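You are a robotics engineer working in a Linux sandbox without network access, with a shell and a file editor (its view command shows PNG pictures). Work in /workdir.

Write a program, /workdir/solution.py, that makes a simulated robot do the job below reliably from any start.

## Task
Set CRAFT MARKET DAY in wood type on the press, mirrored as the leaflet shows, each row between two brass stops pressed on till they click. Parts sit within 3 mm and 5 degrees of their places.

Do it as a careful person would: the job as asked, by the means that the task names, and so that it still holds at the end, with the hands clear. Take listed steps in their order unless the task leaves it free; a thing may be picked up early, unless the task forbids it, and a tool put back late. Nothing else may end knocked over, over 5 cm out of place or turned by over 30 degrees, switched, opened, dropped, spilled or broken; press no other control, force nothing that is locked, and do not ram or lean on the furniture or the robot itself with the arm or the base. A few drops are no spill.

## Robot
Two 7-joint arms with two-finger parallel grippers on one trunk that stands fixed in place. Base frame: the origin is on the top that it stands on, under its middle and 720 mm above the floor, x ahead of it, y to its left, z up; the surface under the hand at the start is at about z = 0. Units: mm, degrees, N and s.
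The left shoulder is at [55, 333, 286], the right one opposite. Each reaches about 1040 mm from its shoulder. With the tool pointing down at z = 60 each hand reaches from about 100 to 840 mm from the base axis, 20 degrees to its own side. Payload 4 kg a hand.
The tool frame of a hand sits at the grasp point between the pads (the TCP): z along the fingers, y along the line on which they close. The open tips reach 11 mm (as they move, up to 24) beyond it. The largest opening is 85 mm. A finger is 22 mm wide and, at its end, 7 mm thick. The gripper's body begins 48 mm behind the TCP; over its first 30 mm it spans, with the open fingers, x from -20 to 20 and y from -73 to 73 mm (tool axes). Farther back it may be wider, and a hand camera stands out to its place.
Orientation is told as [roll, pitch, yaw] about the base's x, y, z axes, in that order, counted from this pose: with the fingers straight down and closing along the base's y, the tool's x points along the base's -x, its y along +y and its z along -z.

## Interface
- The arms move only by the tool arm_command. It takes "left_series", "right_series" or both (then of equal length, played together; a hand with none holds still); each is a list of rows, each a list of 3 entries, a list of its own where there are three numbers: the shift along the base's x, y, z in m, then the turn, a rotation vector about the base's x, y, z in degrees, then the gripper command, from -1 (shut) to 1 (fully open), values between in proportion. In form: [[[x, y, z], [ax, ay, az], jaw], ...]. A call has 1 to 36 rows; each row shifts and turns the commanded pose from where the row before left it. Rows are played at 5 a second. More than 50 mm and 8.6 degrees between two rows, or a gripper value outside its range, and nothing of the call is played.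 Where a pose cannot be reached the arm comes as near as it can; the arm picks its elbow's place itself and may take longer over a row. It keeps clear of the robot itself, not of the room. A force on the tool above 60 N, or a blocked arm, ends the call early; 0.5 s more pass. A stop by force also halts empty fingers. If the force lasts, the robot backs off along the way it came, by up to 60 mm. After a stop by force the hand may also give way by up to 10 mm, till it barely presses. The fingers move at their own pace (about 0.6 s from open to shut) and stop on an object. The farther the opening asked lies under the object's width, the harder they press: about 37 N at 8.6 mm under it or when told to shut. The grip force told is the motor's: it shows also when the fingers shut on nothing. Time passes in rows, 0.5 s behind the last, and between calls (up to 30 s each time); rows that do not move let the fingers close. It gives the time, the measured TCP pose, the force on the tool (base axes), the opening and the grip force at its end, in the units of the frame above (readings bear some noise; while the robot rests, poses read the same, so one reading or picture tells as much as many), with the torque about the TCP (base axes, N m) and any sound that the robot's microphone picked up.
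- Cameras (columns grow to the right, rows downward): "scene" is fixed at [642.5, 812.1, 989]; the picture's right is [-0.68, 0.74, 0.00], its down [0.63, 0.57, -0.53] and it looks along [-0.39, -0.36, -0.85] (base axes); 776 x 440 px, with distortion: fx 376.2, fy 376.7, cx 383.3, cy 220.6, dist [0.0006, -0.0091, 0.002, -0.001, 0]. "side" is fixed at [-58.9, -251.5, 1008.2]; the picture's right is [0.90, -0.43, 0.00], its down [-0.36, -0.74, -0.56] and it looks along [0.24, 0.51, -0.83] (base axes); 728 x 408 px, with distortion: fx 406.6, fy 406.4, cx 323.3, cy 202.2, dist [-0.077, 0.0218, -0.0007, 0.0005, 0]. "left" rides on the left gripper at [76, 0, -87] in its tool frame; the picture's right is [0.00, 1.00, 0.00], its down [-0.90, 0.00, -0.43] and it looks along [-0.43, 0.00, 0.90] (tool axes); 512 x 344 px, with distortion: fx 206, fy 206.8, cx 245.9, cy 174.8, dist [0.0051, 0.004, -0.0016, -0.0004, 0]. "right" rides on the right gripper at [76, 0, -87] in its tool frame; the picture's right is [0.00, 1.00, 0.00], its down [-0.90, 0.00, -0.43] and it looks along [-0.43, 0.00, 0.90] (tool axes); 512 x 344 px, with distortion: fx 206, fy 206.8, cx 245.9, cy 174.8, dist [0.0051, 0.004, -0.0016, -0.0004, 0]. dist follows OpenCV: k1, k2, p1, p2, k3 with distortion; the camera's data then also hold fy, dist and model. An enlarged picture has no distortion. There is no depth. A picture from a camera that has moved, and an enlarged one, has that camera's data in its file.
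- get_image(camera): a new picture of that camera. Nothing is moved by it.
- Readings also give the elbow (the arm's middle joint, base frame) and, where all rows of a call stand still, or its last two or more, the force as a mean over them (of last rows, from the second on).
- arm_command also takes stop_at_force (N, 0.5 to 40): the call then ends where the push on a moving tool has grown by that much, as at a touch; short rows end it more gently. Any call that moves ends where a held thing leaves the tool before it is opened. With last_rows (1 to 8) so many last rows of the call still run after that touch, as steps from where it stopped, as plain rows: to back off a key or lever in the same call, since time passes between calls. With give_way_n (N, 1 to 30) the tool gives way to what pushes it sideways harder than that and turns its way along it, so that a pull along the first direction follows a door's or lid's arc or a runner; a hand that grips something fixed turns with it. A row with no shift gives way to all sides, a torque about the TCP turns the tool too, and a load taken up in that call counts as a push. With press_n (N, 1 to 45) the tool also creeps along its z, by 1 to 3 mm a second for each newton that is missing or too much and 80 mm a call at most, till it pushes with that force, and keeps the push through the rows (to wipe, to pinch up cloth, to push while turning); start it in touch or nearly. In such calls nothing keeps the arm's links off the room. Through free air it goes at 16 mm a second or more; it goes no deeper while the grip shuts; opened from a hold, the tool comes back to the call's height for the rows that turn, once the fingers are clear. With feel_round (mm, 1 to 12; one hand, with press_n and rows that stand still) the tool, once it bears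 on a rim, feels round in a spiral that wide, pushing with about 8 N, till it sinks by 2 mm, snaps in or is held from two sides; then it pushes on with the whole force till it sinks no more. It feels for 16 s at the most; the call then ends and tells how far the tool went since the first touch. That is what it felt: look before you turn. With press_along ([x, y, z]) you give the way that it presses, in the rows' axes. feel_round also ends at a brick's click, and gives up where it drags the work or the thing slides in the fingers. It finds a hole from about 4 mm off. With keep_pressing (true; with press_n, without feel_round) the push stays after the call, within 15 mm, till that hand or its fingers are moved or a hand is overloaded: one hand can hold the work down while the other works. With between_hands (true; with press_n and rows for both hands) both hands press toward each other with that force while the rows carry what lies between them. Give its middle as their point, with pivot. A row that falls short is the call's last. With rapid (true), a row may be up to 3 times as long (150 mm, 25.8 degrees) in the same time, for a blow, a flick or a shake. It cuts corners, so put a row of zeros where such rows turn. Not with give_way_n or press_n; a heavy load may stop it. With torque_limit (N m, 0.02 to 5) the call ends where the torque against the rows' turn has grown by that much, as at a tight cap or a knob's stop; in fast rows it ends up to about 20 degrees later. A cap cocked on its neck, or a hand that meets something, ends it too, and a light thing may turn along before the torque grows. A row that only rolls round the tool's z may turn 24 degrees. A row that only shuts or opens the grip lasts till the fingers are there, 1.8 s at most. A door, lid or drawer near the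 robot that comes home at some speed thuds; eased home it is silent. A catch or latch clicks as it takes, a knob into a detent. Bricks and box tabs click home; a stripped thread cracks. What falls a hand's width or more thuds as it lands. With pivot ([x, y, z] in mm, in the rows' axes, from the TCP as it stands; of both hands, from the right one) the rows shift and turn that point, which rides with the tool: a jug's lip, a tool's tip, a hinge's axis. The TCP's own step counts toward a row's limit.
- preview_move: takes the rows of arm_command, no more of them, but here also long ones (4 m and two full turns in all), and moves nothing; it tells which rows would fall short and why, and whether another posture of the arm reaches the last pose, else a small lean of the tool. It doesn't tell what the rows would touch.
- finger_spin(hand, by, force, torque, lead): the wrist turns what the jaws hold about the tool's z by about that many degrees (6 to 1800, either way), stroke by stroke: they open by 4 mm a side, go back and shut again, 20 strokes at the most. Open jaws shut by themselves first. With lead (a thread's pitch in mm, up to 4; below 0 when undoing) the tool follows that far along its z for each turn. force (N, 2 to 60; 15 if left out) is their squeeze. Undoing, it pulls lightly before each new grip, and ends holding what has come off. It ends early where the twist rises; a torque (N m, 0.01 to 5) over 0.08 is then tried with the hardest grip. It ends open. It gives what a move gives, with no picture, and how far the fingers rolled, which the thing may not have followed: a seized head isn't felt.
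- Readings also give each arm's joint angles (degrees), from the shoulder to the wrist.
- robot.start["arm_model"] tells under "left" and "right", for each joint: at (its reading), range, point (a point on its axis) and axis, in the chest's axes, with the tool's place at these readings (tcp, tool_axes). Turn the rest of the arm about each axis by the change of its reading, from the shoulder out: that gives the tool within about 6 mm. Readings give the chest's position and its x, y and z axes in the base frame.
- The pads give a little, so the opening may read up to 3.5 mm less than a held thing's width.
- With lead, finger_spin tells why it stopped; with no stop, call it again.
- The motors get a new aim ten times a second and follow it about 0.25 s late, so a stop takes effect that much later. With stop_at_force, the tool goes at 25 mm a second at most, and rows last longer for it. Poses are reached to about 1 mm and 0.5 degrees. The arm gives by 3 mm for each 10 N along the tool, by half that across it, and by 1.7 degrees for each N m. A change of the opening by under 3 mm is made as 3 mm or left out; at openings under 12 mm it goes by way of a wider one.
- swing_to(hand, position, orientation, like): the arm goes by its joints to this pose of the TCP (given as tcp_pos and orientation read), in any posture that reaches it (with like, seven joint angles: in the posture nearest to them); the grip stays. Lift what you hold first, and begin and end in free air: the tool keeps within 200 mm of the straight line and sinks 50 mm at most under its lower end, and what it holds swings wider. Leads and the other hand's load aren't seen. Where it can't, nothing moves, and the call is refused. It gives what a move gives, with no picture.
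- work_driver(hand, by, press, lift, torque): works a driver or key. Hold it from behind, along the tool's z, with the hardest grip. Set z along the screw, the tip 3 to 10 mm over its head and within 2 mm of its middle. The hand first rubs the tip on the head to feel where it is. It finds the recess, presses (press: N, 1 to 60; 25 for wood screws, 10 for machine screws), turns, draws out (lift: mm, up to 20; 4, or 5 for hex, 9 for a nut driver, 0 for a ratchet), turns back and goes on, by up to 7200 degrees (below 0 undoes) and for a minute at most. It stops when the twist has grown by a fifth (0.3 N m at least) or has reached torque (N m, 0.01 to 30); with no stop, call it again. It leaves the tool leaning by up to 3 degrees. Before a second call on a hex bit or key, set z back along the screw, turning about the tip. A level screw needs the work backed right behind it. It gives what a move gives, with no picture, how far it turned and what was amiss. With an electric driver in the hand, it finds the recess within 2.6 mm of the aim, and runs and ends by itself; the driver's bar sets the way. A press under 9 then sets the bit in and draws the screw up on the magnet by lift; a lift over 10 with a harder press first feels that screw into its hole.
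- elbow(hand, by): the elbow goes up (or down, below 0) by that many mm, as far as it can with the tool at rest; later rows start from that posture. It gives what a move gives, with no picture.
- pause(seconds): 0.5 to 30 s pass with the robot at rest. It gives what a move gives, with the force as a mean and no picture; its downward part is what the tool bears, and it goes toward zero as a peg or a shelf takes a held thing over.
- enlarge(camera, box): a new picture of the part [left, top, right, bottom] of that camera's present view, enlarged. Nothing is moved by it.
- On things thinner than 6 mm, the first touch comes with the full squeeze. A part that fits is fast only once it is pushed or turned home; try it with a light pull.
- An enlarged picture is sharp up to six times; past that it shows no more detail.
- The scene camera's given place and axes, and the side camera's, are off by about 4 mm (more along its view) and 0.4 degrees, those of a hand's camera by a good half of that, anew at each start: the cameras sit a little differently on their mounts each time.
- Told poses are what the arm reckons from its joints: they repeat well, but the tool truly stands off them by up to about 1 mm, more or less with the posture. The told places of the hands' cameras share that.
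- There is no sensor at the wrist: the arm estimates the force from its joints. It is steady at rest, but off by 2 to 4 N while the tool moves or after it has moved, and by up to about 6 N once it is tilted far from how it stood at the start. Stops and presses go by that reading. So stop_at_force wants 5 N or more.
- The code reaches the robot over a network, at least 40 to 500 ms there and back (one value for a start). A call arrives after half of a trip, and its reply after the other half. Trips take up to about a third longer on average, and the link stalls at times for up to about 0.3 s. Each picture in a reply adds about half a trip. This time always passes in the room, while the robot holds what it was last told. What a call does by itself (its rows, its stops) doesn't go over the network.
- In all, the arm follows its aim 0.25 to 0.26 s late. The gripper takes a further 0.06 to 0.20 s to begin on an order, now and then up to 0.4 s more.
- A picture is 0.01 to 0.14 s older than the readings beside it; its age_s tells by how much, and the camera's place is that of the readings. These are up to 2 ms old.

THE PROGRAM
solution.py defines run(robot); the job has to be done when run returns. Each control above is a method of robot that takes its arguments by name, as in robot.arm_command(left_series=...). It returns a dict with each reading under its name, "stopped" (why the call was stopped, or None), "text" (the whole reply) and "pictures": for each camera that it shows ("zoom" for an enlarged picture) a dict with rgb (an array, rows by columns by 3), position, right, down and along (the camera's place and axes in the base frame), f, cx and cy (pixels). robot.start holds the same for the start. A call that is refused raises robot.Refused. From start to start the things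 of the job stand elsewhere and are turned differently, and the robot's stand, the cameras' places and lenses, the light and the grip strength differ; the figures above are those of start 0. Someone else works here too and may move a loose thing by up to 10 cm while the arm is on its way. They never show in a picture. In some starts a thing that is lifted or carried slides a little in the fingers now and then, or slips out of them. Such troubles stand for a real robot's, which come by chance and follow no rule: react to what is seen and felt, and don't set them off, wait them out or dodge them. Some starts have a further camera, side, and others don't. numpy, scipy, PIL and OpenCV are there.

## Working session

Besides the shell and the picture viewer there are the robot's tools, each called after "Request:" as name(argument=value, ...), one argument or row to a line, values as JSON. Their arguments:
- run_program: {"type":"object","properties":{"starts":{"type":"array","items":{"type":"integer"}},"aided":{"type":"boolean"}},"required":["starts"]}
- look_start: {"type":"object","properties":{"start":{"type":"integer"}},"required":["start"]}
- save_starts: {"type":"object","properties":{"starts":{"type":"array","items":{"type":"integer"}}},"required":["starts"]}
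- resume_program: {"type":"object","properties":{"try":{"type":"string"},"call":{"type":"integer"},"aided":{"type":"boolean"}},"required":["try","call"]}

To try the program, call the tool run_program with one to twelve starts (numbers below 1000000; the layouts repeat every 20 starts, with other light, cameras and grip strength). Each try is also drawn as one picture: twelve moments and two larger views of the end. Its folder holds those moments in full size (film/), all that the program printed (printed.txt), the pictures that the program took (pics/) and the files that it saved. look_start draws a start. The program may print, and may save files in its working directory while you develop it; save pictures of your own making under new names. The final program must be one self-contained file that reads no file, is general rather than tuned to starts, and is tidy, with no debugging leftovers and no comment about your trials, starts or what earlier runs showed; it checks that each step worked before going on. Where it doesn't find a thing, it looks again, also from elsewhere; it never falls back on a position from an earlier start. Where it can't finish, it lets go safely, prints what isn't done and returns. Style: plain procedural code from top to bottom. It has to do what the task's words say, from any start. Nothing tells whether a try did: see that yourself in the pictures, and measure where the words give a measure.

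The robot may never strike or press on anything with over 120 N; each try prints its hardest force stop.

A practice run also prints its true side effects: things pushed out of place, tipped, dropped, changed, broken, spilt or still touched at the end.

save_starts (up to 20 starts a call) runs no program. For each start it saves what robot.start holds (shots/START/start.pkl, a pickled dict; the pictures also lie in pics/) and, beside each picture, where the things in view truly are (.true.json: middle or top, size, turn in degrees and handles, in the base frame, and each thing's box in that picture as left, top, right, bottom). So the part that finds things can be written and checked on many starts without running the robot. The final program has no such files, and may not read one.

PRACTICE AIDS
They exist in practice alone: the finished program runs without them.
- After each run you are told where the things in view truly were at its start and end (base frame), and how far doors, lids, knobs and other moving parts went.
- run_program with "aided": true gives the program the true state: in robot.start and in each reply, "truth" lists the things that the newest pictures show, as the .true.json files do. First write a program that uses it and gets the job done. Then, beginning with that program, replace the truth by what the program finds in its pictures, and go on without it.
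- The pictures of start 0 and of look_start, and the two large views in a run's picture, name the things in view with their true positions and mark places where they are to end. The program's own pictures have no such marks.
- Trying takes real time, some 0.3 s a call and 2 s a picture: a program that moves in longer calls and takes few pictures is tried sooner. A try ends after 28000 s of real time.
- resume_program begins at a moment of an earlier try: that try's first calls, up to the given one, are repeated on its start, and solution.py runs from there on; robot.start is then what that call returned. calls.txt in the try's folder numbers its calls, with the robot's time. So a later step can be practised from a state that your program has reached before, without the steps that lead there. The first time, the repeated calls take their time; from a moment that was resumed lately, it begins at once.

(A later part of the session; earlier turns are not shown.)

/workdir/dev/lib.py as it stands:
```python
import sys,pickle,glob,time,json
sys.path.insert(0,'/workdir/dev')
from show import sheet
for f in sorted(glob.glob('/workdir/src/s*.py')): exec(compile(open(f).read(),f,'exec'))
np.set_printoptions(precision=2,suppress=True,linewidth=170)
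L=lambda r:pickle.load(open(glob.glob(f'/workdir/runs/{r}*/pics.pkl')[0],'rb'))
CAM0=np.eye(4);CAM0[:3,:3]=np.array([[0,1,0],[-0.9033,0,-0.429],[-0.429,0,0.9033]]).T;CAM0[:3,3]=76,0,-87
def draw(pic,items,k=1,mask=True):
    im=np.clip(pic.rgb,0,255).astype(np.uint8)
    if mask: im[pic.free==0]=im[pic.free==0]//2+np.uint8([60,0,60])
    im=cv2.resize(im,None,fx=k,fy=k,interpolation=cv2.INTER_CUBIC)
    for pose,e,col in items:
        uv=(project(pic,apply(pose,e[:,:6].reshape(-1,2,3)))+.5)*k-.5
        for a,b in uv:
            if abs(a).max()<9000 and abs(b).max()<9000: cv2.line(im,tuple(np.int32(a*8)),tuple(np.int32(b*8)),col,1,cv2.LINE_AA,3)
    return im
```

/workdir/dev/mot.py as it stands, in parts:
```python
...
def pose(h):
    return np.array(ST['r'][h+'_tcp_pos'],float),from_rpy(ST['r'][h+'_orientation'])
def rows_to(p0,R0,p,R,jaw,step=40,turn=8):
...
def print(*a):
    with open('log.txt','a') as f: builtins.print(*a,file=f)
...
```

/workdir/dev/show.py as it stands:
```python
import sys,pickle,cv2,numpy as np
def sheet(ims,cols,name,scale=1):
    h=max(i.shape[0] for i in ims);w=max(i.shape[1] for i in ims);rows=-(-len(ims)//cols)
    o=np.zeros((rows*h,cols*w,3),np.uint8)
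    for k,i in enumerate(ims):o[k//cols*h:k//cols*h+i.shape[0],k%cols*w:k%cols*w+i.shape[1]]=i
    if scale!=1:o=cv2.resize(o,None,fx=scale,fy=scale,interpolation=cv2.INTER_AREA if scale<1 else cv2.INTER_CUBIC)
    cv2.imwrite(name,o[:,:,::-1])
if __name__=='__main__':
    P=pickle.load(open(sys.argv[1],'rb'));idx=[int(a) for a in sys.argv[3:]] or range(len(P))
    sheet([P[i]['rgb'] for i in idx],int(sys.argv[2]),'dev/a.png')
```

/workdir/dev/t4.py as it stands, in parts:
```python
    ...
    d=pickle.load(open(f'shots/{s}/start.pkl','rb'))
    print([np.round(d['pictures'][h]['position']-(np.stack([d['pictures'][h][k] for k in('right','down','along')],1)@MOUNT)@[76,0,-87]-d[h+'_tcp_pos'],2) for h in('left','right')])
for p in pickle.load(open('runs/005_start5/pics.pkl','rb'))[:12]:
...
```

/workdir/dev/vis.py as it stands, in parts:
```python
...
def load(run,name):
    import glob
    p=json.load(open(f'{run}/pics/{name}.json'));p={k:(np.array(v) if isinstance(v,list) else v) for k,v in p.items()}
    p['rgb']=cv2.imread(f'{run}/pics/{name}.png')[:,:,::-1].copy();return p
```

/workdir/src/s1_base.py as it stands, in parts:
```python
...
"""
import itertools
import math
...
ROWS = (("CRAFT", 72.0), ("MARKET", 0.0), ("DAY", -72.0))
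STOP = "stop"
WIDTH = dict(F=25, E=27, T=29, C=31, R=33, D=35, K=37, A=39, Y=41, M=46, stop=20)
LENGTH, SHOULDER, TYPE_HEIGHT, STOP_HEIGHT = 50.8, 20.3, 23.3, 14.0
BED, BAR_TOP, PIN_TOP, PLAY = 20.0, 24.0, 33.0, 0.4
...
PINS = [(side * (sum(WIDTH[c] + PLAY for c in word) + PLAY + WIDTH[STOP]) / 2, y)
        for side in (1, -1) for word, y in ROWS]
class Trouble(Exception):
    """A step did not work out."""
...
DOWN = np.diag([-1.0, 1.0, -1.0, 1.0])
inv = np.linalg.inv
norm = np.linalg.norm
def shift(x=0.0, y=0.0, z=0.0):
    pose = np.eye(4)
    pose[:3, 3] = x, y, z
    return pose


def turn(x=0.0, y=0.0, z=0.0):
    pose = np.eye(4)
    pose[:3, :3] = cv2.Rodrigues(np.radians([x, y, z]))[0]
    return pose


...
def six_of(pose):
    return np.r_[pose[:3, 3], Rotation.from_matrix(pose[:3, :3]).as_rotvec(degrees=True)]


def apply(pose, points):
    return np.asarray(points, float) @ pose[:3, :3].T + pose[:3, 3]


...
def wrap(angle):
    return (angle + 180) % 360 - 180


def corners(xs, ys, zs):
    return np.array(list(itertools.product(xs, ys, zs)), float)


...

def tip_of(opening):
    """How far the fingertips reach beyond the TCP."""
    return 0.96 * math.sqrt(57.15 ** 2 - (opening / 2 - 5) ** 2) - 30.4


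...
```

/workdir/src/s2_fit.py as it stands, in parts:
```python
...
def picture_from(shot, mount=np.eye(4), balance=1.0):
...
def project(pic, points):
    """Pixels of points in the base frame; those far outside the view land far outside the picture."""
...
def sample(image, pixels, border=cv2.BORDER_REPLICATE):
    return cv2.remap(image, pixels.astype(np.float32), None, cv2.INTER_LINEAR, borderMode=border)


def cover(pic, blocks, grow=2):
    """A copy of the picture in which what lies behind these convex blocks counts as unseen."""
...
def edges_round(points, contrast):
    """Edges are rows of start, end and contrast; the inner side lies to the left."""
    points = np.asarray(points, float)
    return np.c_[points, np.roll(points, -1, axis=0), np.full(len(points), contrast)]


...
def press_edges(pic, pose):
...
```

View /workdir/dev/a.png

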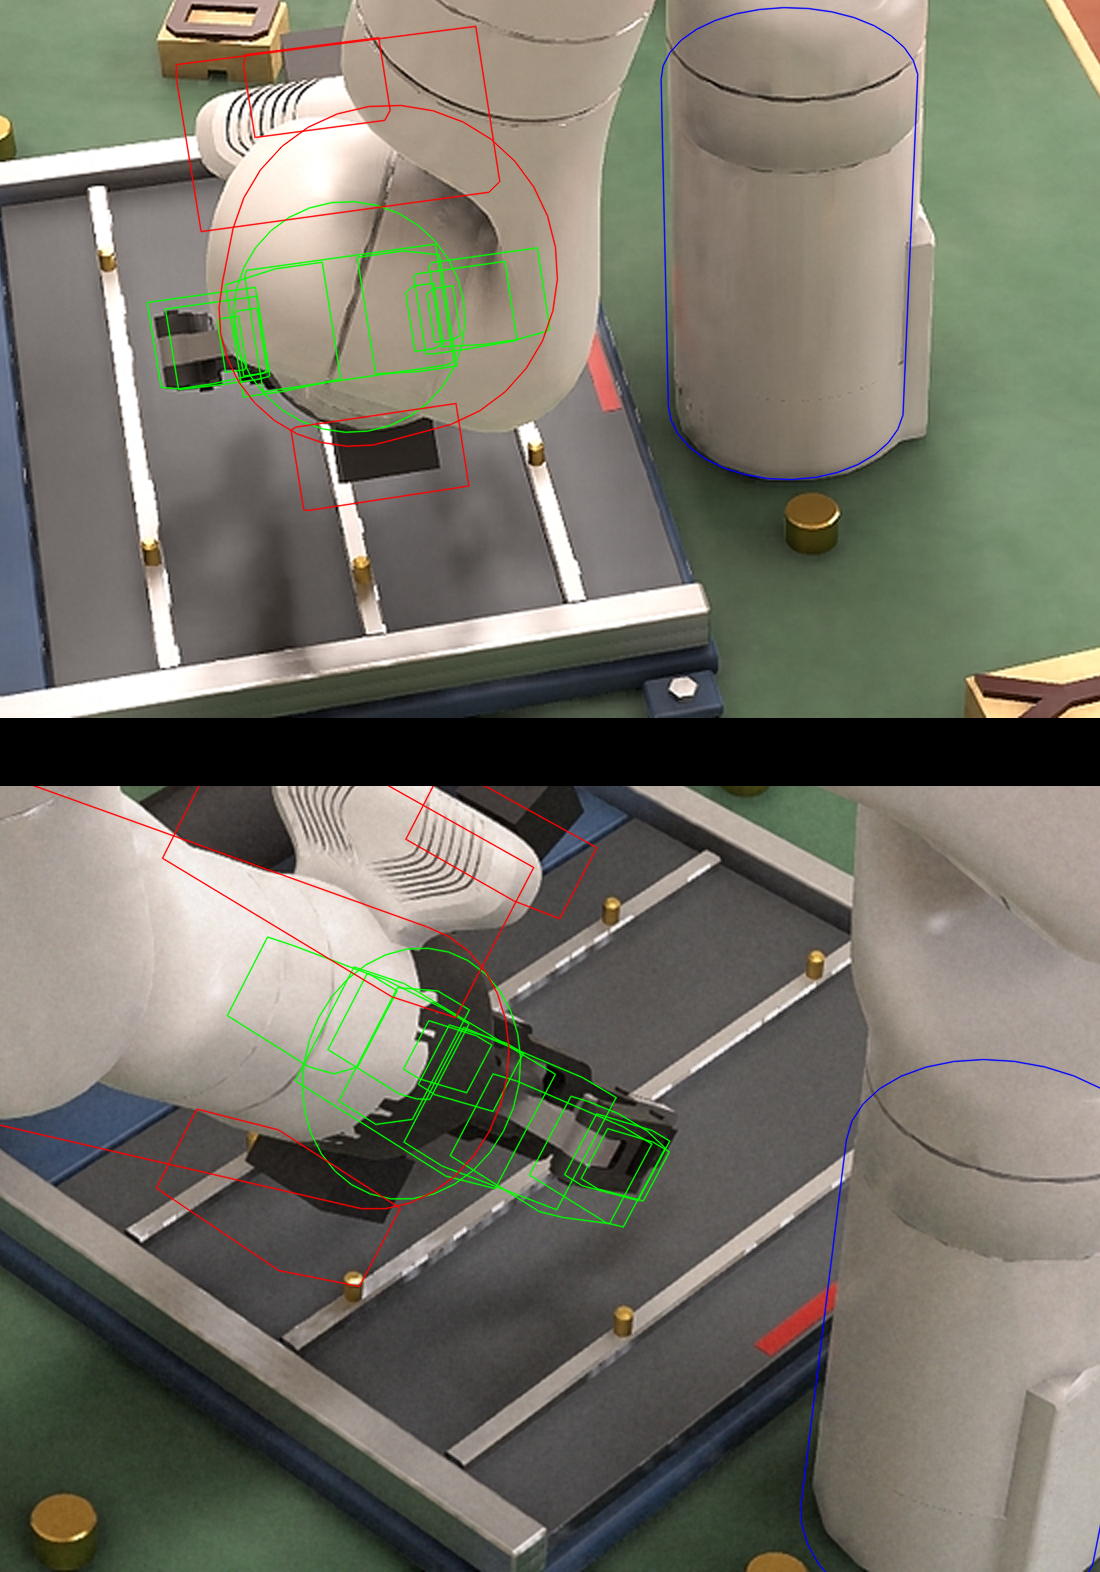

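```bash
cd /workdir; python3 - <<'E'
s=open('src/s1_base.py').read()
i=s.index('def tip_of')
s=s[:i]+'''# ---------------------------------------------------------------- the shape of the robot

HANDS = ("left", "right")
CAMERA = shift(76, 0, -87) @ turn(y=-25.4) @ turn(z=90)
UPPER_ARM, FOREARM, HAND_LENGTH = 421.0, 314.0, 310.0
SHORTEST, LONGEST = 243.0, 733.0


def tip_of(opening):
    """How far the fingertips reach beyond the TCP."""
    return 0.96 * math.sqrt(57.15 ** 2 - (opening / 2 - 5) ** 2) - 30.4


def gripper_prisms(opening):
    """The gripper as prisms along the tool's x: half length, outline in y and z, spacing of test points."""
    y, tip = opening / 2, tip_of(opening)
    knuckle = (61 + 0.12 * opening, -62 - 0.25 * opening)
    finger = [(11, [(y, tip), (y + 7.5, tip), (y + 7.5, tip - 38), (y, tip - 38)], 5),
              (9, [(y + 7, tip - 5), (y + 14, tip - 12), (y + 14, tip - 40), (y + 7, tip - 40)], 8),
              (14, [(y + 3, tip - 35), (y + 17, tip - 35), (y + 32, tip - 46), (y + 32, tip - 58), (y, tip - 52)], 9),
              (20, [(y - 2, tip - 46), (y + 12, tip - 50), (22, -80), (6, -76)], 15),
              (14, [(y + 20, tip - 56), (y + 32, tip - 56), knuckle, (34, -92), (26, -80)], 15)]
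    other = [(half, [(-a, b) for a, b in outline], step) for half, outline, step in finger]
    return finger + other + [(21, [(-32, -66), (32, -66), (38, -95), (-38, -95)], 15)]


def gripper_blocks(opening):
    return [np.array([(x, y, z) for x in (-half, half) for y, z in outline])
            for half, outline, _ in gripper_prisms(opening)]


def balls(points, radius=0.0):
    return np.c_[points, np.full(len(points), radius)]


@functools.lru_cache(maxsize=None)
def hand_shape(opening):
    """The hand as groups of balls (x, y, z, radius) in the tool's frame."""
    groups = []
    for half, outline, step in gripper_prisms(opening):
        rim = np.vstack([np.linspace(a, b, math.ceil(math.dist(a, b) / step), endpoint=False)
                         for a, b in zip(outline, outline[1:] + outline[:1])])
        points = [(x, y, z) for x in np.linspace(-half, half, math.ceil(2 * half / step) + 1) for y, z in rim]
        groups.append(balls(points, 0.0 if step < 9 else 2.0))
    camera = balls(corners((70, 88), (-12, 0, 12), (-105, -88)), 16)
    plug = balls(corners((-46,), (-12, 0, 12), (-130, -115, -100)), 12)
    fin = balls(corners((40, 58), (-28, 0, 28), (-162,)), 28)
    body = balls(corners((0,), (0,), np.arange(-115, -300, -22)), 48)
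    return (np.vstack(groups[0:2] + groups[5:7]), np.vstack(groups[2:5] + groups[7:]),
            np.vstack([camera, plug, fin, body, balls([(0, 0, -HAND_LENGTH)], 72)]))


'''
s=s.replace('import itertools','import functools\nimport itertools')
open('src/s1_base.py','w').write(s)
E
cat > src/s4_plan.py <<'E'
# ---------------------------------------------------------------- keeping clear

ROOMY = 10.0


def solid(pose, xs, ys, zs, radius=0.0):
    """A box whose upright edges are padded by a radius."""
    spans = np.array([xs, ys, zs], float)
    return Record(into=inv(pose @ shift(*spans.mean(1))), half=(spans[:, 1] - spans[:, 0]) / 2, radius=radius)


def rod(a, b, radius, beyond=0.0):
    along = np.subtract(b, a)
    axis = np.cross((0, 0, 1), along)
    angle = math.degrees(math.atan2(norm(axis), along[2]))
    pose = shift(*a) @ turn(*(axis * angle / (norm(axis) + 1e-9)))
    return solid(pose, (0, 0), (0, 0), (-beyond, norm(along) + beyond), radius)


def part_solid(part):
    if part.kind == STOP:
        return solid(part.pose, (0, 0), (0, 0), (0, STOP_HEIGHT), 10)
    half = WIDTH[part.kind] / 2
    return solid(part.pose, (-half, half), (-LENGTH / 2, LENGTH / 2), (0, TYPE_HEIGHT))


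def fixtures(job):
    """The bench, the press, the leaflet, the wall with its shelf, and the robot's fixed parts."""
    press, base = job.press, np.eye(4)
    things = [solid(base, (-3000, 3000), (-3000, 3000), (-500, 0)),
              solid(press, (-172, 172), (-118, 215), (0, BED)),
              solid(press, (-180, 180), (130, 210), (0, 104)),
              solid(press, (-172, 172), (158, 186), (0, 146)),
              solid(press, (-2000, 2000), (480, 900), (0, 2000)),
              solid(press, (-2000, 2000), (305, 500), (760, 1100)),
              solid(press, (380, 1000), (300, 500), (0, 75)),
              solid(base, (0, 0), (0, 0), (0, 48), 58),
              solid(base, (0, 0), (0, 0), (0, 100), 36),
              solid(base, (-85, 50), (-10, 10), (82, 122), 32),
              rod((0, 0, 110), (-200, 0, 900), 32)]
    for side in (-1, 1):
        things.append(solid(press @ shift(160 * side), (-11, 11), (-118, 215), (0, 31)))
        things += [solid(press @ shift(181 * side, y), (-12, 12), (-13, 13), (0, 14)) for y in (-98, 190)]
    things += [solid(press, (-148, 148), (y - 4, y + 4), (0, BAR_TOP)) for _, y in ROWS]
    things += [solid(press, (x, x), (y, y), (0, PIN_TOP), 3) for x, y in PINS]
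    for x, y, _ in job.shoulder.values():
        things += [solid(base, (x, x), (y, y), (0, 345), 56), solid(base, (x - 66, x), (y - 32, y + 32), (0, 150))]
    if job.leaflet is None:
        return things + [solid(press, (-800, -100), (100, 500), (0, 275))]
    return things + [solid(job.leaflet @ turn(x=-LEAFLET_LEAN), (-225, 225), (-8, 20), (-10, 310)),
                     solid(job.leaflet, (-225, 225), (65, 200), (0, 150))]


def arm_solids(job, hand, tool):
    arm = posture(job, hand, tool[None])
    joints = [job.shoulder[hand], arm.elbow[0], arm.wrist[0], tool[:3, 3]]
    return [rod(a, b, radius, 45) for a, b, radius in zip(joints, joints[1:], (70, 70, 95))]


def obstacles(job, hand, without=None, parked=False):
    """All that this hand has to keep clear of; the other arm is where it stands now, or parked."""
    other = other_hand(hand)
    tool = job.home[other] if parked else tool_now(job, other)
    parts = [part for part in job.loose + job.placed if part is not without]
    return fixtures(job) + arm_solids(job, other, tool) + [part_solid(part) for part in parts]


def distance(thing, points):
    x, y, z = np.moveaxis(abs(apply(thing.into, points)) - thing.half, -1, 0)
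    flat = np.hypot(np.maximum(x, 0), np.maximum(y, 0)) + np.minimum(np.maximum(x, y), 0) - thing.radius
    return np.hypot(np.maximum(flat, 0), np.maximum(z, 0)) + np.minimum(np.maximum(flat, z), 0)


def posture(job, hand, tools):
    """How the arm stands for each tool pose with its elbow up, and how far that is from its limits."""
    shoulder = job.shoulder[hand]
    wrist = tools[:, :3, 3] - HAND_LENGTH * tools[:, :3, 2]
    x, y, z = (wrist - shoulder).T
    span, bearing = np.sqrt(x * x + y * y + z * z), np.arctan2(y, x)
    rise = np.arctan2(z, np.hypot(x, y)) + np.arccos(
        np.clip((UPPER_ARM ** 2 + span ** 2 - FOREARM ** 2) / (2 * UPPER_ARM * span), -1, 1))
    elbow = shoulder + UPPER_ARM * np.c_[np.cos(rise) * np.cos(bearing), np.cos(rise) * np.sin(bearing), np.sin(rise)]
    forearm = (wrist - elbow) / norm(wrist - elbow, axis=1, keepdims=True)
    across = np.c_[np.sin(bearing), -np.cos(bearing), 0 * bearing]
    m = np.stack([np.cross(across, forearm), across, forearm], axis=1) @ tools[:, :3, :3]
    twist = np.degrees(np.arctan2(m[:, 1, 0] - m[:, 0, 1], m[:, 0, 0] + m[:, 1, 1]))
    bend = np.degrees(np.arccos(np.clip(m[:, 2, 2], -1, 1)))
    roll = wrap(2 * np.degrees(np.arctan2(m[:, 1, 2], m[:, 0, 2]))) / 2 * np.minimum(bend / 25, 1)
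    stretch = np.min([span - SHORTEST, LONGEST - span, 4 * (114 - bend), np.hypot(x, y) - 150,
                      4 * (168 - abs(np.degrees(bearing)))], axis=0)
    return Record(wrist=wrist, elbow=elbow, bearing=np.degrees(bearing), twist=twist, stretch=stretch,
                  winding=np.minimum(178 - abs(twist), 190 - abs(twist - roll)))


def clearance(job, hand, tools, shape, things):
    """For each tool pose the least gap between the hand or its arm and the things, up to ROOMY."""
    gap = np.full(len(tools), ROOMY)
    for group in shape:
        middle = (group[:, :3].min(0) + group[:, :3].max(0)) / 2
        size = (norm(group[:, :3] - middle, axis=1) + group[:, 3]).max()
        middles = tools[:, :3, :3] @ middle + tools[:, :3, 3]
        for thing in things:
            near = np.flatnonzero((distance(thing, middles) - size < gap) & (gap > -6))
            if len(near):
                points = group[:, :3] @ tools[near, :3, :3].transpose(0, 2, 1) + tools[near, None, :3, 3]
                gap[near] = np.minimum(gap[near], (distance(thing, points) - group[:, 3]).min(1))
    arm = posture(job, hand, tools)
    links = np.concatenate([np.linspace(arm.wrist, arm.elbow, 6), np.linspace(arm.elbow, job.shoulder[hand], 7)[1:4]])
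    for thing in things:
        if thing.half[2] > 60:
            gap = np.minimum(gap, distance(thing, links).min(0) - 52)
    return gap


def strain(job, hand, tools, shape, things, heights=(0,)):
    """How awkward each tool pose is, also when raised by these heights; infinite where it won't do."""
    cost = np.zeros(len(tools))
    for height in heights:
        arm = posture(job, hand, shift(z=height) @ tools)
        here = 2 * np.maximum(1 - arm.stretch / 45, 0) ** 2 + 2 * np.maximum(1 - arm.winding / 45, 0) ** 2
        cost = np.maximum(cost, np.where((arm.stretch > 4) & (arm.winding > 2), here, np.inf))
    gap = np.full(len(tools), ROOMY)
    for height in heights:
        left = np.flatnonzero(np.isfinite(cost) & (gap > 1))
        gap[left] = np.minimum(gap[left], clearance(job, hand, shift(z=height) @ tools[left], shape, things))
    return np.where(gap > 1, cost + 4 * np.maximum(1 - gap / 5, 0) ** 2, np.inf)


# ---------------------------------------------------------------- ways for a hand

def tools_from(coords):
    """Tool poses from rows of x, y, z, yaw, tilt and roll."""
    coords = np.reshape(coords, (-1, 6))
    tools = np.tile(np.eye(4), (len(coords), 1, 1))
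    tools[:, :3, :3] = Rotation.from_euler("ZYX", coords[:, 3:], degrees=True).as_matrix()
    tools[:, :3, 3] = coords[:, :3]
    return tools @ DOWN


def coords_of(tool):
    return np.r_[tool[:3, 3], Rotation.from_matrix((tool @ DOWN)[:3, :3]).as_euler("ZYX", degrees=True)]


def steps_along(waypoints, length, angle):
    coords = [waypoints[:1]]
    for a, b in zip(waypoints, waypoints[1:]):
        count = math.ceil(max(norm(b[:3] - a[:3]) / length, norm(b[3:] - a[3:]) / angle, 1e-6))
        coords.append(np.linspace(a, b, count + 1)[1:])
    return tools_from(np.vstack(coords))


def routes(job, hand, start, goal, shape, things, climb, twist_now=None):
    """Yields clear ways from one tool pose to another as waypoints, the shortest first."""
    ends = np.array([start, goal])
    a, b, arm = coords_of(start), coords_of(goal), posture(job, hand, ends)
    twist = arm.twist[0] if twist_now is None else twist_now + wrap(arm.twist[0] - twist_now)
    spin = (twist - arm.twist[1]) + (arm.bearing[1] - arm.bearing[0])
    b[3] = a[3] + spin + wrap(b[3] - a[3] - spin)
    end_gaps = clearance(job, hand, ends, shape, things) - 0.5
    chance = np.random.default_rng(1)
    ways = [np.array([a, b])]
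    for count in (1,) * 250 + (2,) * 350:
        shares = chance.uniform(0, 1, (count, 3))[:, [0, 0, 0, 1, 2, 2]]
        vias = a + np.sort(shares, axis=0) * (b - a)
        vias += chance.uniform(0.1, 1) * chance.normal(size=(count, 6)) * (150, 150, 0, 35, 15 if climb > 50 else 0, 0)
        vias[:, 2] += climb * chance.uniform(0, 1) ** 2
        ways.append(np.vstack([a, vias, b]))
    ways.sort(key=lambda way: norm(np.diff(way, axis=0) * (1, 1, 1.5, 1.5, 1.5, 1.5), axis=1).sum())
    for way in ways:
        tools = steps_along(way, 14, 4)
        along = posture(job, hand, tools)
        twists = np.unwrap(along.twist, period=360) + (twist - along.twist[0])
        if along.stretch.min() < min(arm.stretch.min() - 1, 12) or abs(twists).max() > max(178, abs(twist) + 2):
            continue
        if along.winding.min() < min(arm.winding.min() - 8, 0) and abs(twist) < 170:
            continue
        count = np.arange(len(tools))
        needed = np.minimum(np.minimum(end_gaps[0] + 1.2 * count, end_gaps[1] + 1.2 * count[::-1]), 8)
        if all((clearance(job, hand, tools[part], shape, things) >= needed[part]).all()
               for part in (slice(2, None, 5), slice(None))):
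            yield way


def home_of(job, hand):
    """A place where the arm waits, high up and away from the press."""
    x, y, _ = job.shoulder[hand]
    bearings = np.arange(-140, 141, 10)
    tools = tools_from([(x + radius * math.cos(math.radians(b)), y + radius * math.sin(math.radians(b)), 310, b + 180, 0, 0)
                        for radius in (260, 330) for b in bearings])
    wide = [group + (0, 0, 0, 25) for group in hand_shape(85)]
    cost = strain(job, hand, tools, wide, fixtures(job))
    outward = np.sign(y) * (tools[:, 1, 3] - y)
    from_press = norm(tools[:, :2, 3] - job.press[:2, 3], axis=1)
    return tools[np.argmin(100 * cost - np.minimum(outward, 200) - np.minimum(from_press, 500) - 0.2 * tools[:, 0, 3])]


def viewpoints(job, hand, target, distance_off, parked=True):
    """Tool poses from which the hand's camera sees the target ahead of the fingers, and their strain."""
    tools = tools_from([(0, 0, 0, yaw, tilt, 0) for yaw in range(0, 360, 15) for tilt in (0, 10, 20, 30, 40, 50)])
    sight = CAMERA @ turn(x=10) @ shift(z=distance_off)
    tools[:, :3, 3] = target - (tools @ sight)[:, :3, 3]
    slant = np.degrees(np.arccos(np.clip(-(tools @ sight)[:, 2, 2], -1, 1)))
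    wide = [group + (0, 0, 0, 15) for group in hand_shape(85)]
    return tools, strain(job, hand, tools, wide, obstacles(job, hand, parked=parked)) + (slant / 30) ** 2


def other_hand(hand):
    return HANDS[1 - HANDS.index(hand)]


def tool_now(job, hand):
    turned = np.eye(4)
    turned[:3, :3] = Rotation.from_euler("xyz", job.now[hand + "_orientation"], degrees=True).as_matrix()
    return shift(*job.now[hand + "_tcp_pos"]) @ turned @ DOWN


E
cat > src/s5_move.py <<'E'
# ---------------------------------------------------------------- moving and looking

def rows_through(job, hand, tools):
    jaw = float(np.clip(job.opening[hand] / 42.5 - 1, -1, 1))
    return [[((b[:3, 3] - a[:3, 3]) / 1000).tolist(), six_of(b @ inv(a))[3:].tolist(), jaw]
            for a, b in zip(tools, tools[1:])]


def can_follow(job, hand, waypoints):
    """Asks the robot whether its arm gets through these waypoints."""
    reply = job.robot.preview_move(**{hand + "_series": rows_through(job, hand, steps_along(waypoints, 400, 60))})
    return "fall short" not in reply["text"]


def play(job, hand, rows, **options):
    """Plays rows till they end or something stops them; tells whether they ran to their end."""
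    for first in range(0, len(rows), 36):
        job.now = job.robot.arm_command(**{hand + "_series": rows[first:first + 36]}, **options)
        if job.now["stopped"]:
            return False
    return True


def move(job, hand, goal, step=45.0, **options):
    """A straight move to a tool pose nearby."""
    a, b = coords_of(tool_now(job, hand)), coords_of(goal)
    b[3] = a[3] + wrap(b[3] - a[3])
    return play(job, hand, rows_through(job, hand, steps_along(np.array([a, b]), step, 8)), **options)


def set_opening(job, hand, opening):
    job.opening[hand] = opening
    play(job, hand, rows_through(job, hand, [np.eye(4)] * 2))


def opening_now(job, hand):
    return float(job.now[hand + "_gripper_width"])


def twist_now(job, hand):
    angles = job.now[hand + "_joint angles"]
    return (angles[4] + angles[6]) * job.twist_sign[hand]


def travel(job, hand, goal, shape=None, things=None, climb=250.0):
    """Takes the hand to a tool pose by a clear way; False if there is none."""
    shape = shape or hand_shape(round(max(opening_now(job, hand), job.opening[hand])))
    things = things or obstacles(job, hand)
    found = routes(job, hand, tool_now(job, hand), goal, shape, things, climb, twist_now(job, hand))
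    for way in itertools.islice(found, 0, 30, 6):
        if can_follow(job, hand, way):
            if not play(job, hand, rows_through(job, hand, steps_along(way, 45, 8))):
                raise Trouble(f"the {hand} hand was stopped on its way: {job.now['stopped']}")
            return norm(six_of(inv(goal) @ tool_now(job, hand))) < 6
    return False


def look(job, hand, target=None, zoom=1.0):
    """A picture from a hand's camera, enlarged round the target, with the fingers marked as in the way."""
    lens = job.lens[hand]
    size = np.array(lens.rgb.shape[1::-1], float)
    lens.pose = tool_now(job, hand) @ CAMERA
    middle = size / 2 if target is None else project(lens, target)
    middle = np.clip(middle, size / zoom / 2, size - size / zoom / 2)
    box = np.round(np.r_[middle - size / zoom / 2, middle + size / zoom / 2]).astype(int)
    job.now = job.robot.enlarge(camera=hand, box=box.tolist())
    pic = picture_from(job.now["pictures"]["zoom"], job.mount[hand], job.balance[hand])
    pic.tool = pic.told @ inv(CAMERA)
    # Moves are commanded in the arm's own reckoning, which differs a little from the camera's.
    pic.to_arm = tool_now(job, hand) @ inv(pic.tool)
    return cover(pic, [apply(pic.tool, block) for block in gripper_blocks(opening_now(job, hand))])


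E
python3 - <<'E'
exec(open('/workdir/dev/lib.py').read())
print(CAMERA,CAM0)
for s in (0,5,6,18):
    d=pickle.load(open(f'/workdir/shots/{s}/start.pkl','rb'))
    job=Record(now=d,shoulder={h:np.array([60,y,286.]) for h,y in (('left',330),('right',-330))})
    for h in HANDS:
        a=posture(job,h,tool_now(job,h)[None]);m=d['arm_model'][h]
        print(h,d[h+'_joint angles'],a.twist,a.bearing,a.elbow,d[h+'_elbow'],np.array(m['point'])[:2].ravel(),np.array(m['axis'])[[0,6],2],np.array(m['axis'][6])@np.array(m['tool_axes'][2]))
for p,R in (((230,335,70),(90,50)),((170,354,44),(90,50)),((200,420,150),(90,45))):
    a=posture(job,'left',tools_from([*p,*R,0]));print(a.twist,a.winding,a.stretch)
E
```

```text
[[  0.    -0.9   -0.43  76.  ]
 [  1.     0.     0.     0.  ]
 [  0.    -0.43   0.9  -87.  ]
 [  0.     0.     0.     1.  ]] [[  0.    -0.9   -0.43  76.  ]
 [  1.     0.     0.     0.  ]
 [  0.    -0.43   0.9  -87.  ]
 [  0.     0.     0.     1.  ]]
left [-58.2, 23.7, 21.7, 78.7, -8.7, 79.2, -100.1] [-107.93] [72.07] [[111.26 488.38 672.69]] [144.9, 478.2, 670.2] [  60.   330.  -128.3   55.4  332.8    0. ] [-1. -1.] 1.00000037
right [48.3, 23.5, 0.1, 79.7, -0.1, 76.7, 131.9] [-131.61] [48.33] [[ 171.75 -204.43  671.99]] [176.1, -208.1, 671.9] [  60.  -330.  -128.3   64.  -333.6    0. ] [1. 1.] -1.00000173
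left [-13.1, 6.0, 24.6, 93.0, -2.5, 81.5, -142.1] [-145.43] [34.47] [[ 97.82 355.97 704.49]] [104.1, 346.0, 704.1] [  60.   330.  -128.3   58.8  335.2    0. ] [-1. -1.] 1.00000002
right [52.0, 25.0, 3.4, 74.8, -1.5, 80.2, 131.3] [-129.91] [50.] [[ 174.46 -193.59  667.49]] [174.0, -192.8, 667.0] [  60.  -330.  -128.3   64.2 -333.3    0. ] [1. 1.] -1.00000162
left [42.9, 32.1, 2.3, 52.4, -1.2, 95.5, 138.9] [138.01] [-41.99] [[226.54 180.08 642.41]] [227.1, 182.0, 641.8] [  60.   330.  -128.3   63.7  333.9    0. ] [-1. -1.] 1.00000005
right [-80.9, 5.6, 10.0, 99.0, -1.1, 75.4, -89.0] [90.45] [-89.73] [[  60.2  -372.79  704.82]] [61.0, -373.1, 704.1] [  60.  -330.  -128.3   54.7 -330.8    0. ] [1. 1.] -1.00000288
left [-46.2, 36.7, -83.4, 95.6, 36.9, 81.5, 138.2] [176.1] [-3.83] [[157.31 323.48 695.55]] [222.0, 515.1, 627.2] [  60.   330.  -128.3   56.1  333.7    0. ] [-1. -1.] 1.00000162
right [12.8, 25.3, -28.7, 84.3, 12.3, 73.5, 137.3] [-148.17] [31.83] [[ 197.02 -244.93  674.88]] [234.0, -297.1, 668.0] [  60.  -330.  -128.3   61.2 -335.2    0. ] [1. 1.] -1.00000025
[145.06] [9.73] [53.6]
[158.49] [5.82] [43.87]
[150.86] [20.88] [106.47]
```

```bash
cd /workdir; sed -i 's/190 - abs(twist - roll)/205 - abs(twist - roll)/' src/s4_plan.py
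sed -i 's/^BED, BAR_TOP, PIN_TOP, PLAY = .*/&\nLEAFLET_LEAN = 25.5/' src/s1_base.py
cat > src/s3_find.py <<'E'
# ---------------------------------------------------------------- finding things

def plan_view(pic, pose, xs, ys):
    """The picture laid onto the plane of a pose, and where that plane is in sight."""
    x, y = np.meshgrid(xs, ys)
    pixels = project(pic, apply(pose, np.stack([x, y, 0 * x], axis=-1)))
    return sample(pic.rgb, pixels), sample(pic.free, pixels, cv2.BORDER_CONSTANT) > 0


def greenness(rgb):
    """Near 1 on the bench's green top, near -1 on everything else."""
    return np.tanh(((rgb[..., 1] - np.maximum(rgb[..., 0], rgb[..., 2])) / (rgb[..., 1] + 10) - 0.06) * 25)


def tones(rgb):
    """Brightness and two colour differences, less their local mean."""
    red, green, blue = cv2.split(np.log(np.float32(rgb) + 12))
    return cv2.merge([0.12 * (red + green + blue), green - (red + blue) / 2, 0.7 * (blue - red)])


def press_sketch():
    sketch = np.full((440, 440, 3), (75, 105, 75), np.uint8)
    steel = (205, 200, 195)
    patches = [(-172, 172, -118, 200, (45, 60, 90)), (-150, 150, -113, 112, (90, 88, 88)),
               (-165, -151, -115, 140, steel), (151, 165, -115, 140, steel),
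               (-40, 40, -111, -104, (190, 60, 60)), (-150, 150, 160, 200, (50, 48, 50))]
    for x0, x1, y0, y1, colour in patches + [(-148, 148, int(y) - 4, int(y) + 4, steel) for _, y in ROWS]:
        sketch[220 + y0:220 + y1, 220 + x0:220 + x1] = colour
    return sketch


def find_press(pics):
    """The press's rough pose, and by what factor it matches better than the next best guess."""
    xs, ys = np.arange(-300, 1050, 2.5), np.arange(-950, 950, 2.5)
    size, plan = (len(xs) // 2, len(ys) // 2), 0
    for pic in pics:
        rgb, seen = plan_view(pic, shift(z=BAR_TOP), xs, ys)
        tone = cv2.resize(tones(rgb), size, interpolation=cv2.INTER_AREA)
        seen = cv2.resize(np.float32(seen), size)
        mean = cv2.GaussianBlur(tone * seen[..., None], (0, 0), 8) / (cv2.GaussianBlur(seen, (0, 0), 8)[..., None] + 1e-3)
        plan = plan + np.clip(tone - mean, -0.3, 0.3) * seen[..., None]
    sketch, matches = press_sketch(), []
    for yaw in range(0, 360, 3):
        turned = cv2.warpAffine(sketch, cv2.getRotationMatrix2D((220, 220), -yaw, 1), (440, 440), borderValue=(75, 105, 75))
        tone = cv2.resize(tones(turned), (88, 88), interpolation=cv2.INTER_AREA)
        tone -= cv2.GaussianBlur(tone, (0, 0), 8)
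        _, score, _, (i, j) = cv2.minMaxLoc(cv2.matchTemplate(plan, tone, cv2.TM_CCORR))
        matches.append((score / (tone * tone).sum(), yaw, xs[2 * i] + 219, ys[2 * j] + 219))
    score, yaw, x, y = max(matches)
    rival = max(match[0] for match in matches if abs(wrap(match[1] - yaw)) > 20)
    return shift(x, y) @ turn(z=yaw), score / max(rival, 1e-6)


def find_leaflet(pics, press):
    """The pose of the middle of the leaflet's foot, and how well the pictures agree with it."""
    greens = [np.float32(greenness(pic.rgb)) * pic.free for pic in pics]
    best = np.array([0.0, 210.0, 0.0])
    for spans, steps, edge in (((720, 132, 24), (16, 12, 4), 14), ((24, 15, 4), (4, 3, 1), 7)):
        foot = np.linspace(-210 + edge, 210 - edge, 11)
        board = np.vstack([corners(foot, (0,), (edge,)), corners(foot[[0, -1]], (0,), (50, 100)),
                           corners(foot[::5], (0,), (150, 280))])
        points = np.vstack([apply(turn(x=-LEAFLET_LEAN), board), corners(foot, (-edge,), (0,)),
                            corners((-210 - edge, 210 + edge), (-edge, 0, edge), (0,))])
        wanted = np.r_[-np.ones(len(board)), np.ones(len(points) - len(board))]
        tries = best + corners(*(np.arange(-span, span + 1, step) for span, step in zip(spans, steps)))
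        cos, sin = np.cos(np.radians(tries[:, 2:])), np.sin(np.radians(tries[:, 2:]))
        x, y, z = points.T
        spots = apply(press, np.stack([tries[:, :1] + cos * x - sin * y, tries[:, 1:2] + sin * x + cos * y, z + 0 * cos], axis=-1))
        votes = np.array([sample(green, project(pic, spots), cv2.BORDER_CONSTANT) for pic, green in zip(pics, greens)])
        # One sight of the bench behind a point outweighs sights of things that stand before it.
        green = np.where(votes > 0, 3 * votes, votes).sum(0) / (np.where(votes > 0, 3, 1) * abs(votes)).sum(0).clip(0.5)
        scores = green @ wanted / len(wanted)
        best = tries[scores.argmax()]
    return press @ shift(*best[:2]) @ turn(z=best[2]), scores.max()


E
cat > dev/f6.py <<'E'
exec(open('/workdir/dev/lib.py').read())
ims=[];out={}
for s in range(20):
    d=pickle.load(open(f'/workdir/shots/{s}/start.pkl','rb'))
    pics=[]
    for k,v in d['pictures'].items():
        p=picture_from(v)
        if k in HANDS: p=cover(p,[apply(p.told@inv(CAMERA),b) for b in gripper_blocks(85)],4)
        pics.append(p)
    t=time.time();press,r=find_press(pics);t1=time.time();lf,q=find_leaflet(pics,press)
    print(s,six_of(press)[[0,1,5]],round(r,2),six_of(inv(press)@lf)[[0,1,5]],round(q,2),round(t1-t,1),round(time.time()-t1,1));out[s]=(press,lf)
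    e=edges_round([(-210,0,0),(210,0,0),(210,0,297),(-210,0,297)],0)
    ims.append(cv2.resize(draw(pics[0],[(lf@turn(x=-25.5),e,(255,0,0)),(press,press_edges(pics[0],press),(0,255,0))]),(400,240),interpolation=cv2.INTER_AREA))
sheet(ims,4,'/workdir/dev/a.png');pickle.dump(out,open('/workdir/dev/lay.pkl','wb'))
E
python3 dev/f6.py
```

```text
0 [289. 349. -90.] 2.24 [-340.  213.   10.] 0.67 1.3 0.4
1 [244. 294. -90.] 1.79 [-360.  195.   14.] 0.72 1.1 0.3
2 [289. 344. -90.] 1.79 [-400.  207.   18.] 0.94 1.1 0.3
3 [289. 349. -90.] 2.27 [-500.  189.   -8.] 0.85 1.2 0.3
4 [289. 344. -90.] 2.02 [-472.  201.  -11.] 0.95 1.2 0.3
5 [244. 294. -90.] 2.45 [-440.  207.   -7.] 0.85 1.2 0.4
6 [ 289. -346.  -90.] 2.44 [-300.  255.    7.] 0.95 1.1 0.3
7 [244. 289. -90.] 2.21 [-424.  168.    5.] 0.72 1.1 0.3
8 [294. 344. -90.] 2.26 [-436.  225.   -5.] 0.87 1.2 0.3
9 [289. 339. -90.] 2.29 [-336.  237.    0.] 0.85 1.2 0.3
10 [289. 344. -90.] 2.08 [-412.  186.   12.] 0.91 1.2 0.3
11 [289. 354. -90.] 2.09 [-304.  270.   -2.] 0.83 1.2 0.4
12 [239. 294. -90.] 2.06 [-444.  210.   -5.] 0.88 1.2 0.3
13 [289. 294. -90.] 2.17 [-432.  210.    3.] 0.91 1.2 0.3
14 [289. 349. -90.] 2.35 [-432.  186.   12.] 0.78 1.3 0.3
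15 [244. 294. -90.] 2.11 [-456.  213.   -5.] 0.96 1.2 0.4
16 [354.   9. 180.] 2.36 [-412.  228.    6.] 0.9 1.2 0.3
17 [239. 294. -90.] 2.1 [-416.  198.    5.] 0.93 1.2 0.3
18 [349.   9. 180.] 2.15 [-424.  189.   -9.] 0.9 1.1 0.3
19 [299. 344. -90.] 2.39 [-464.  144.    5.] 0.75 1.1 0.3
```

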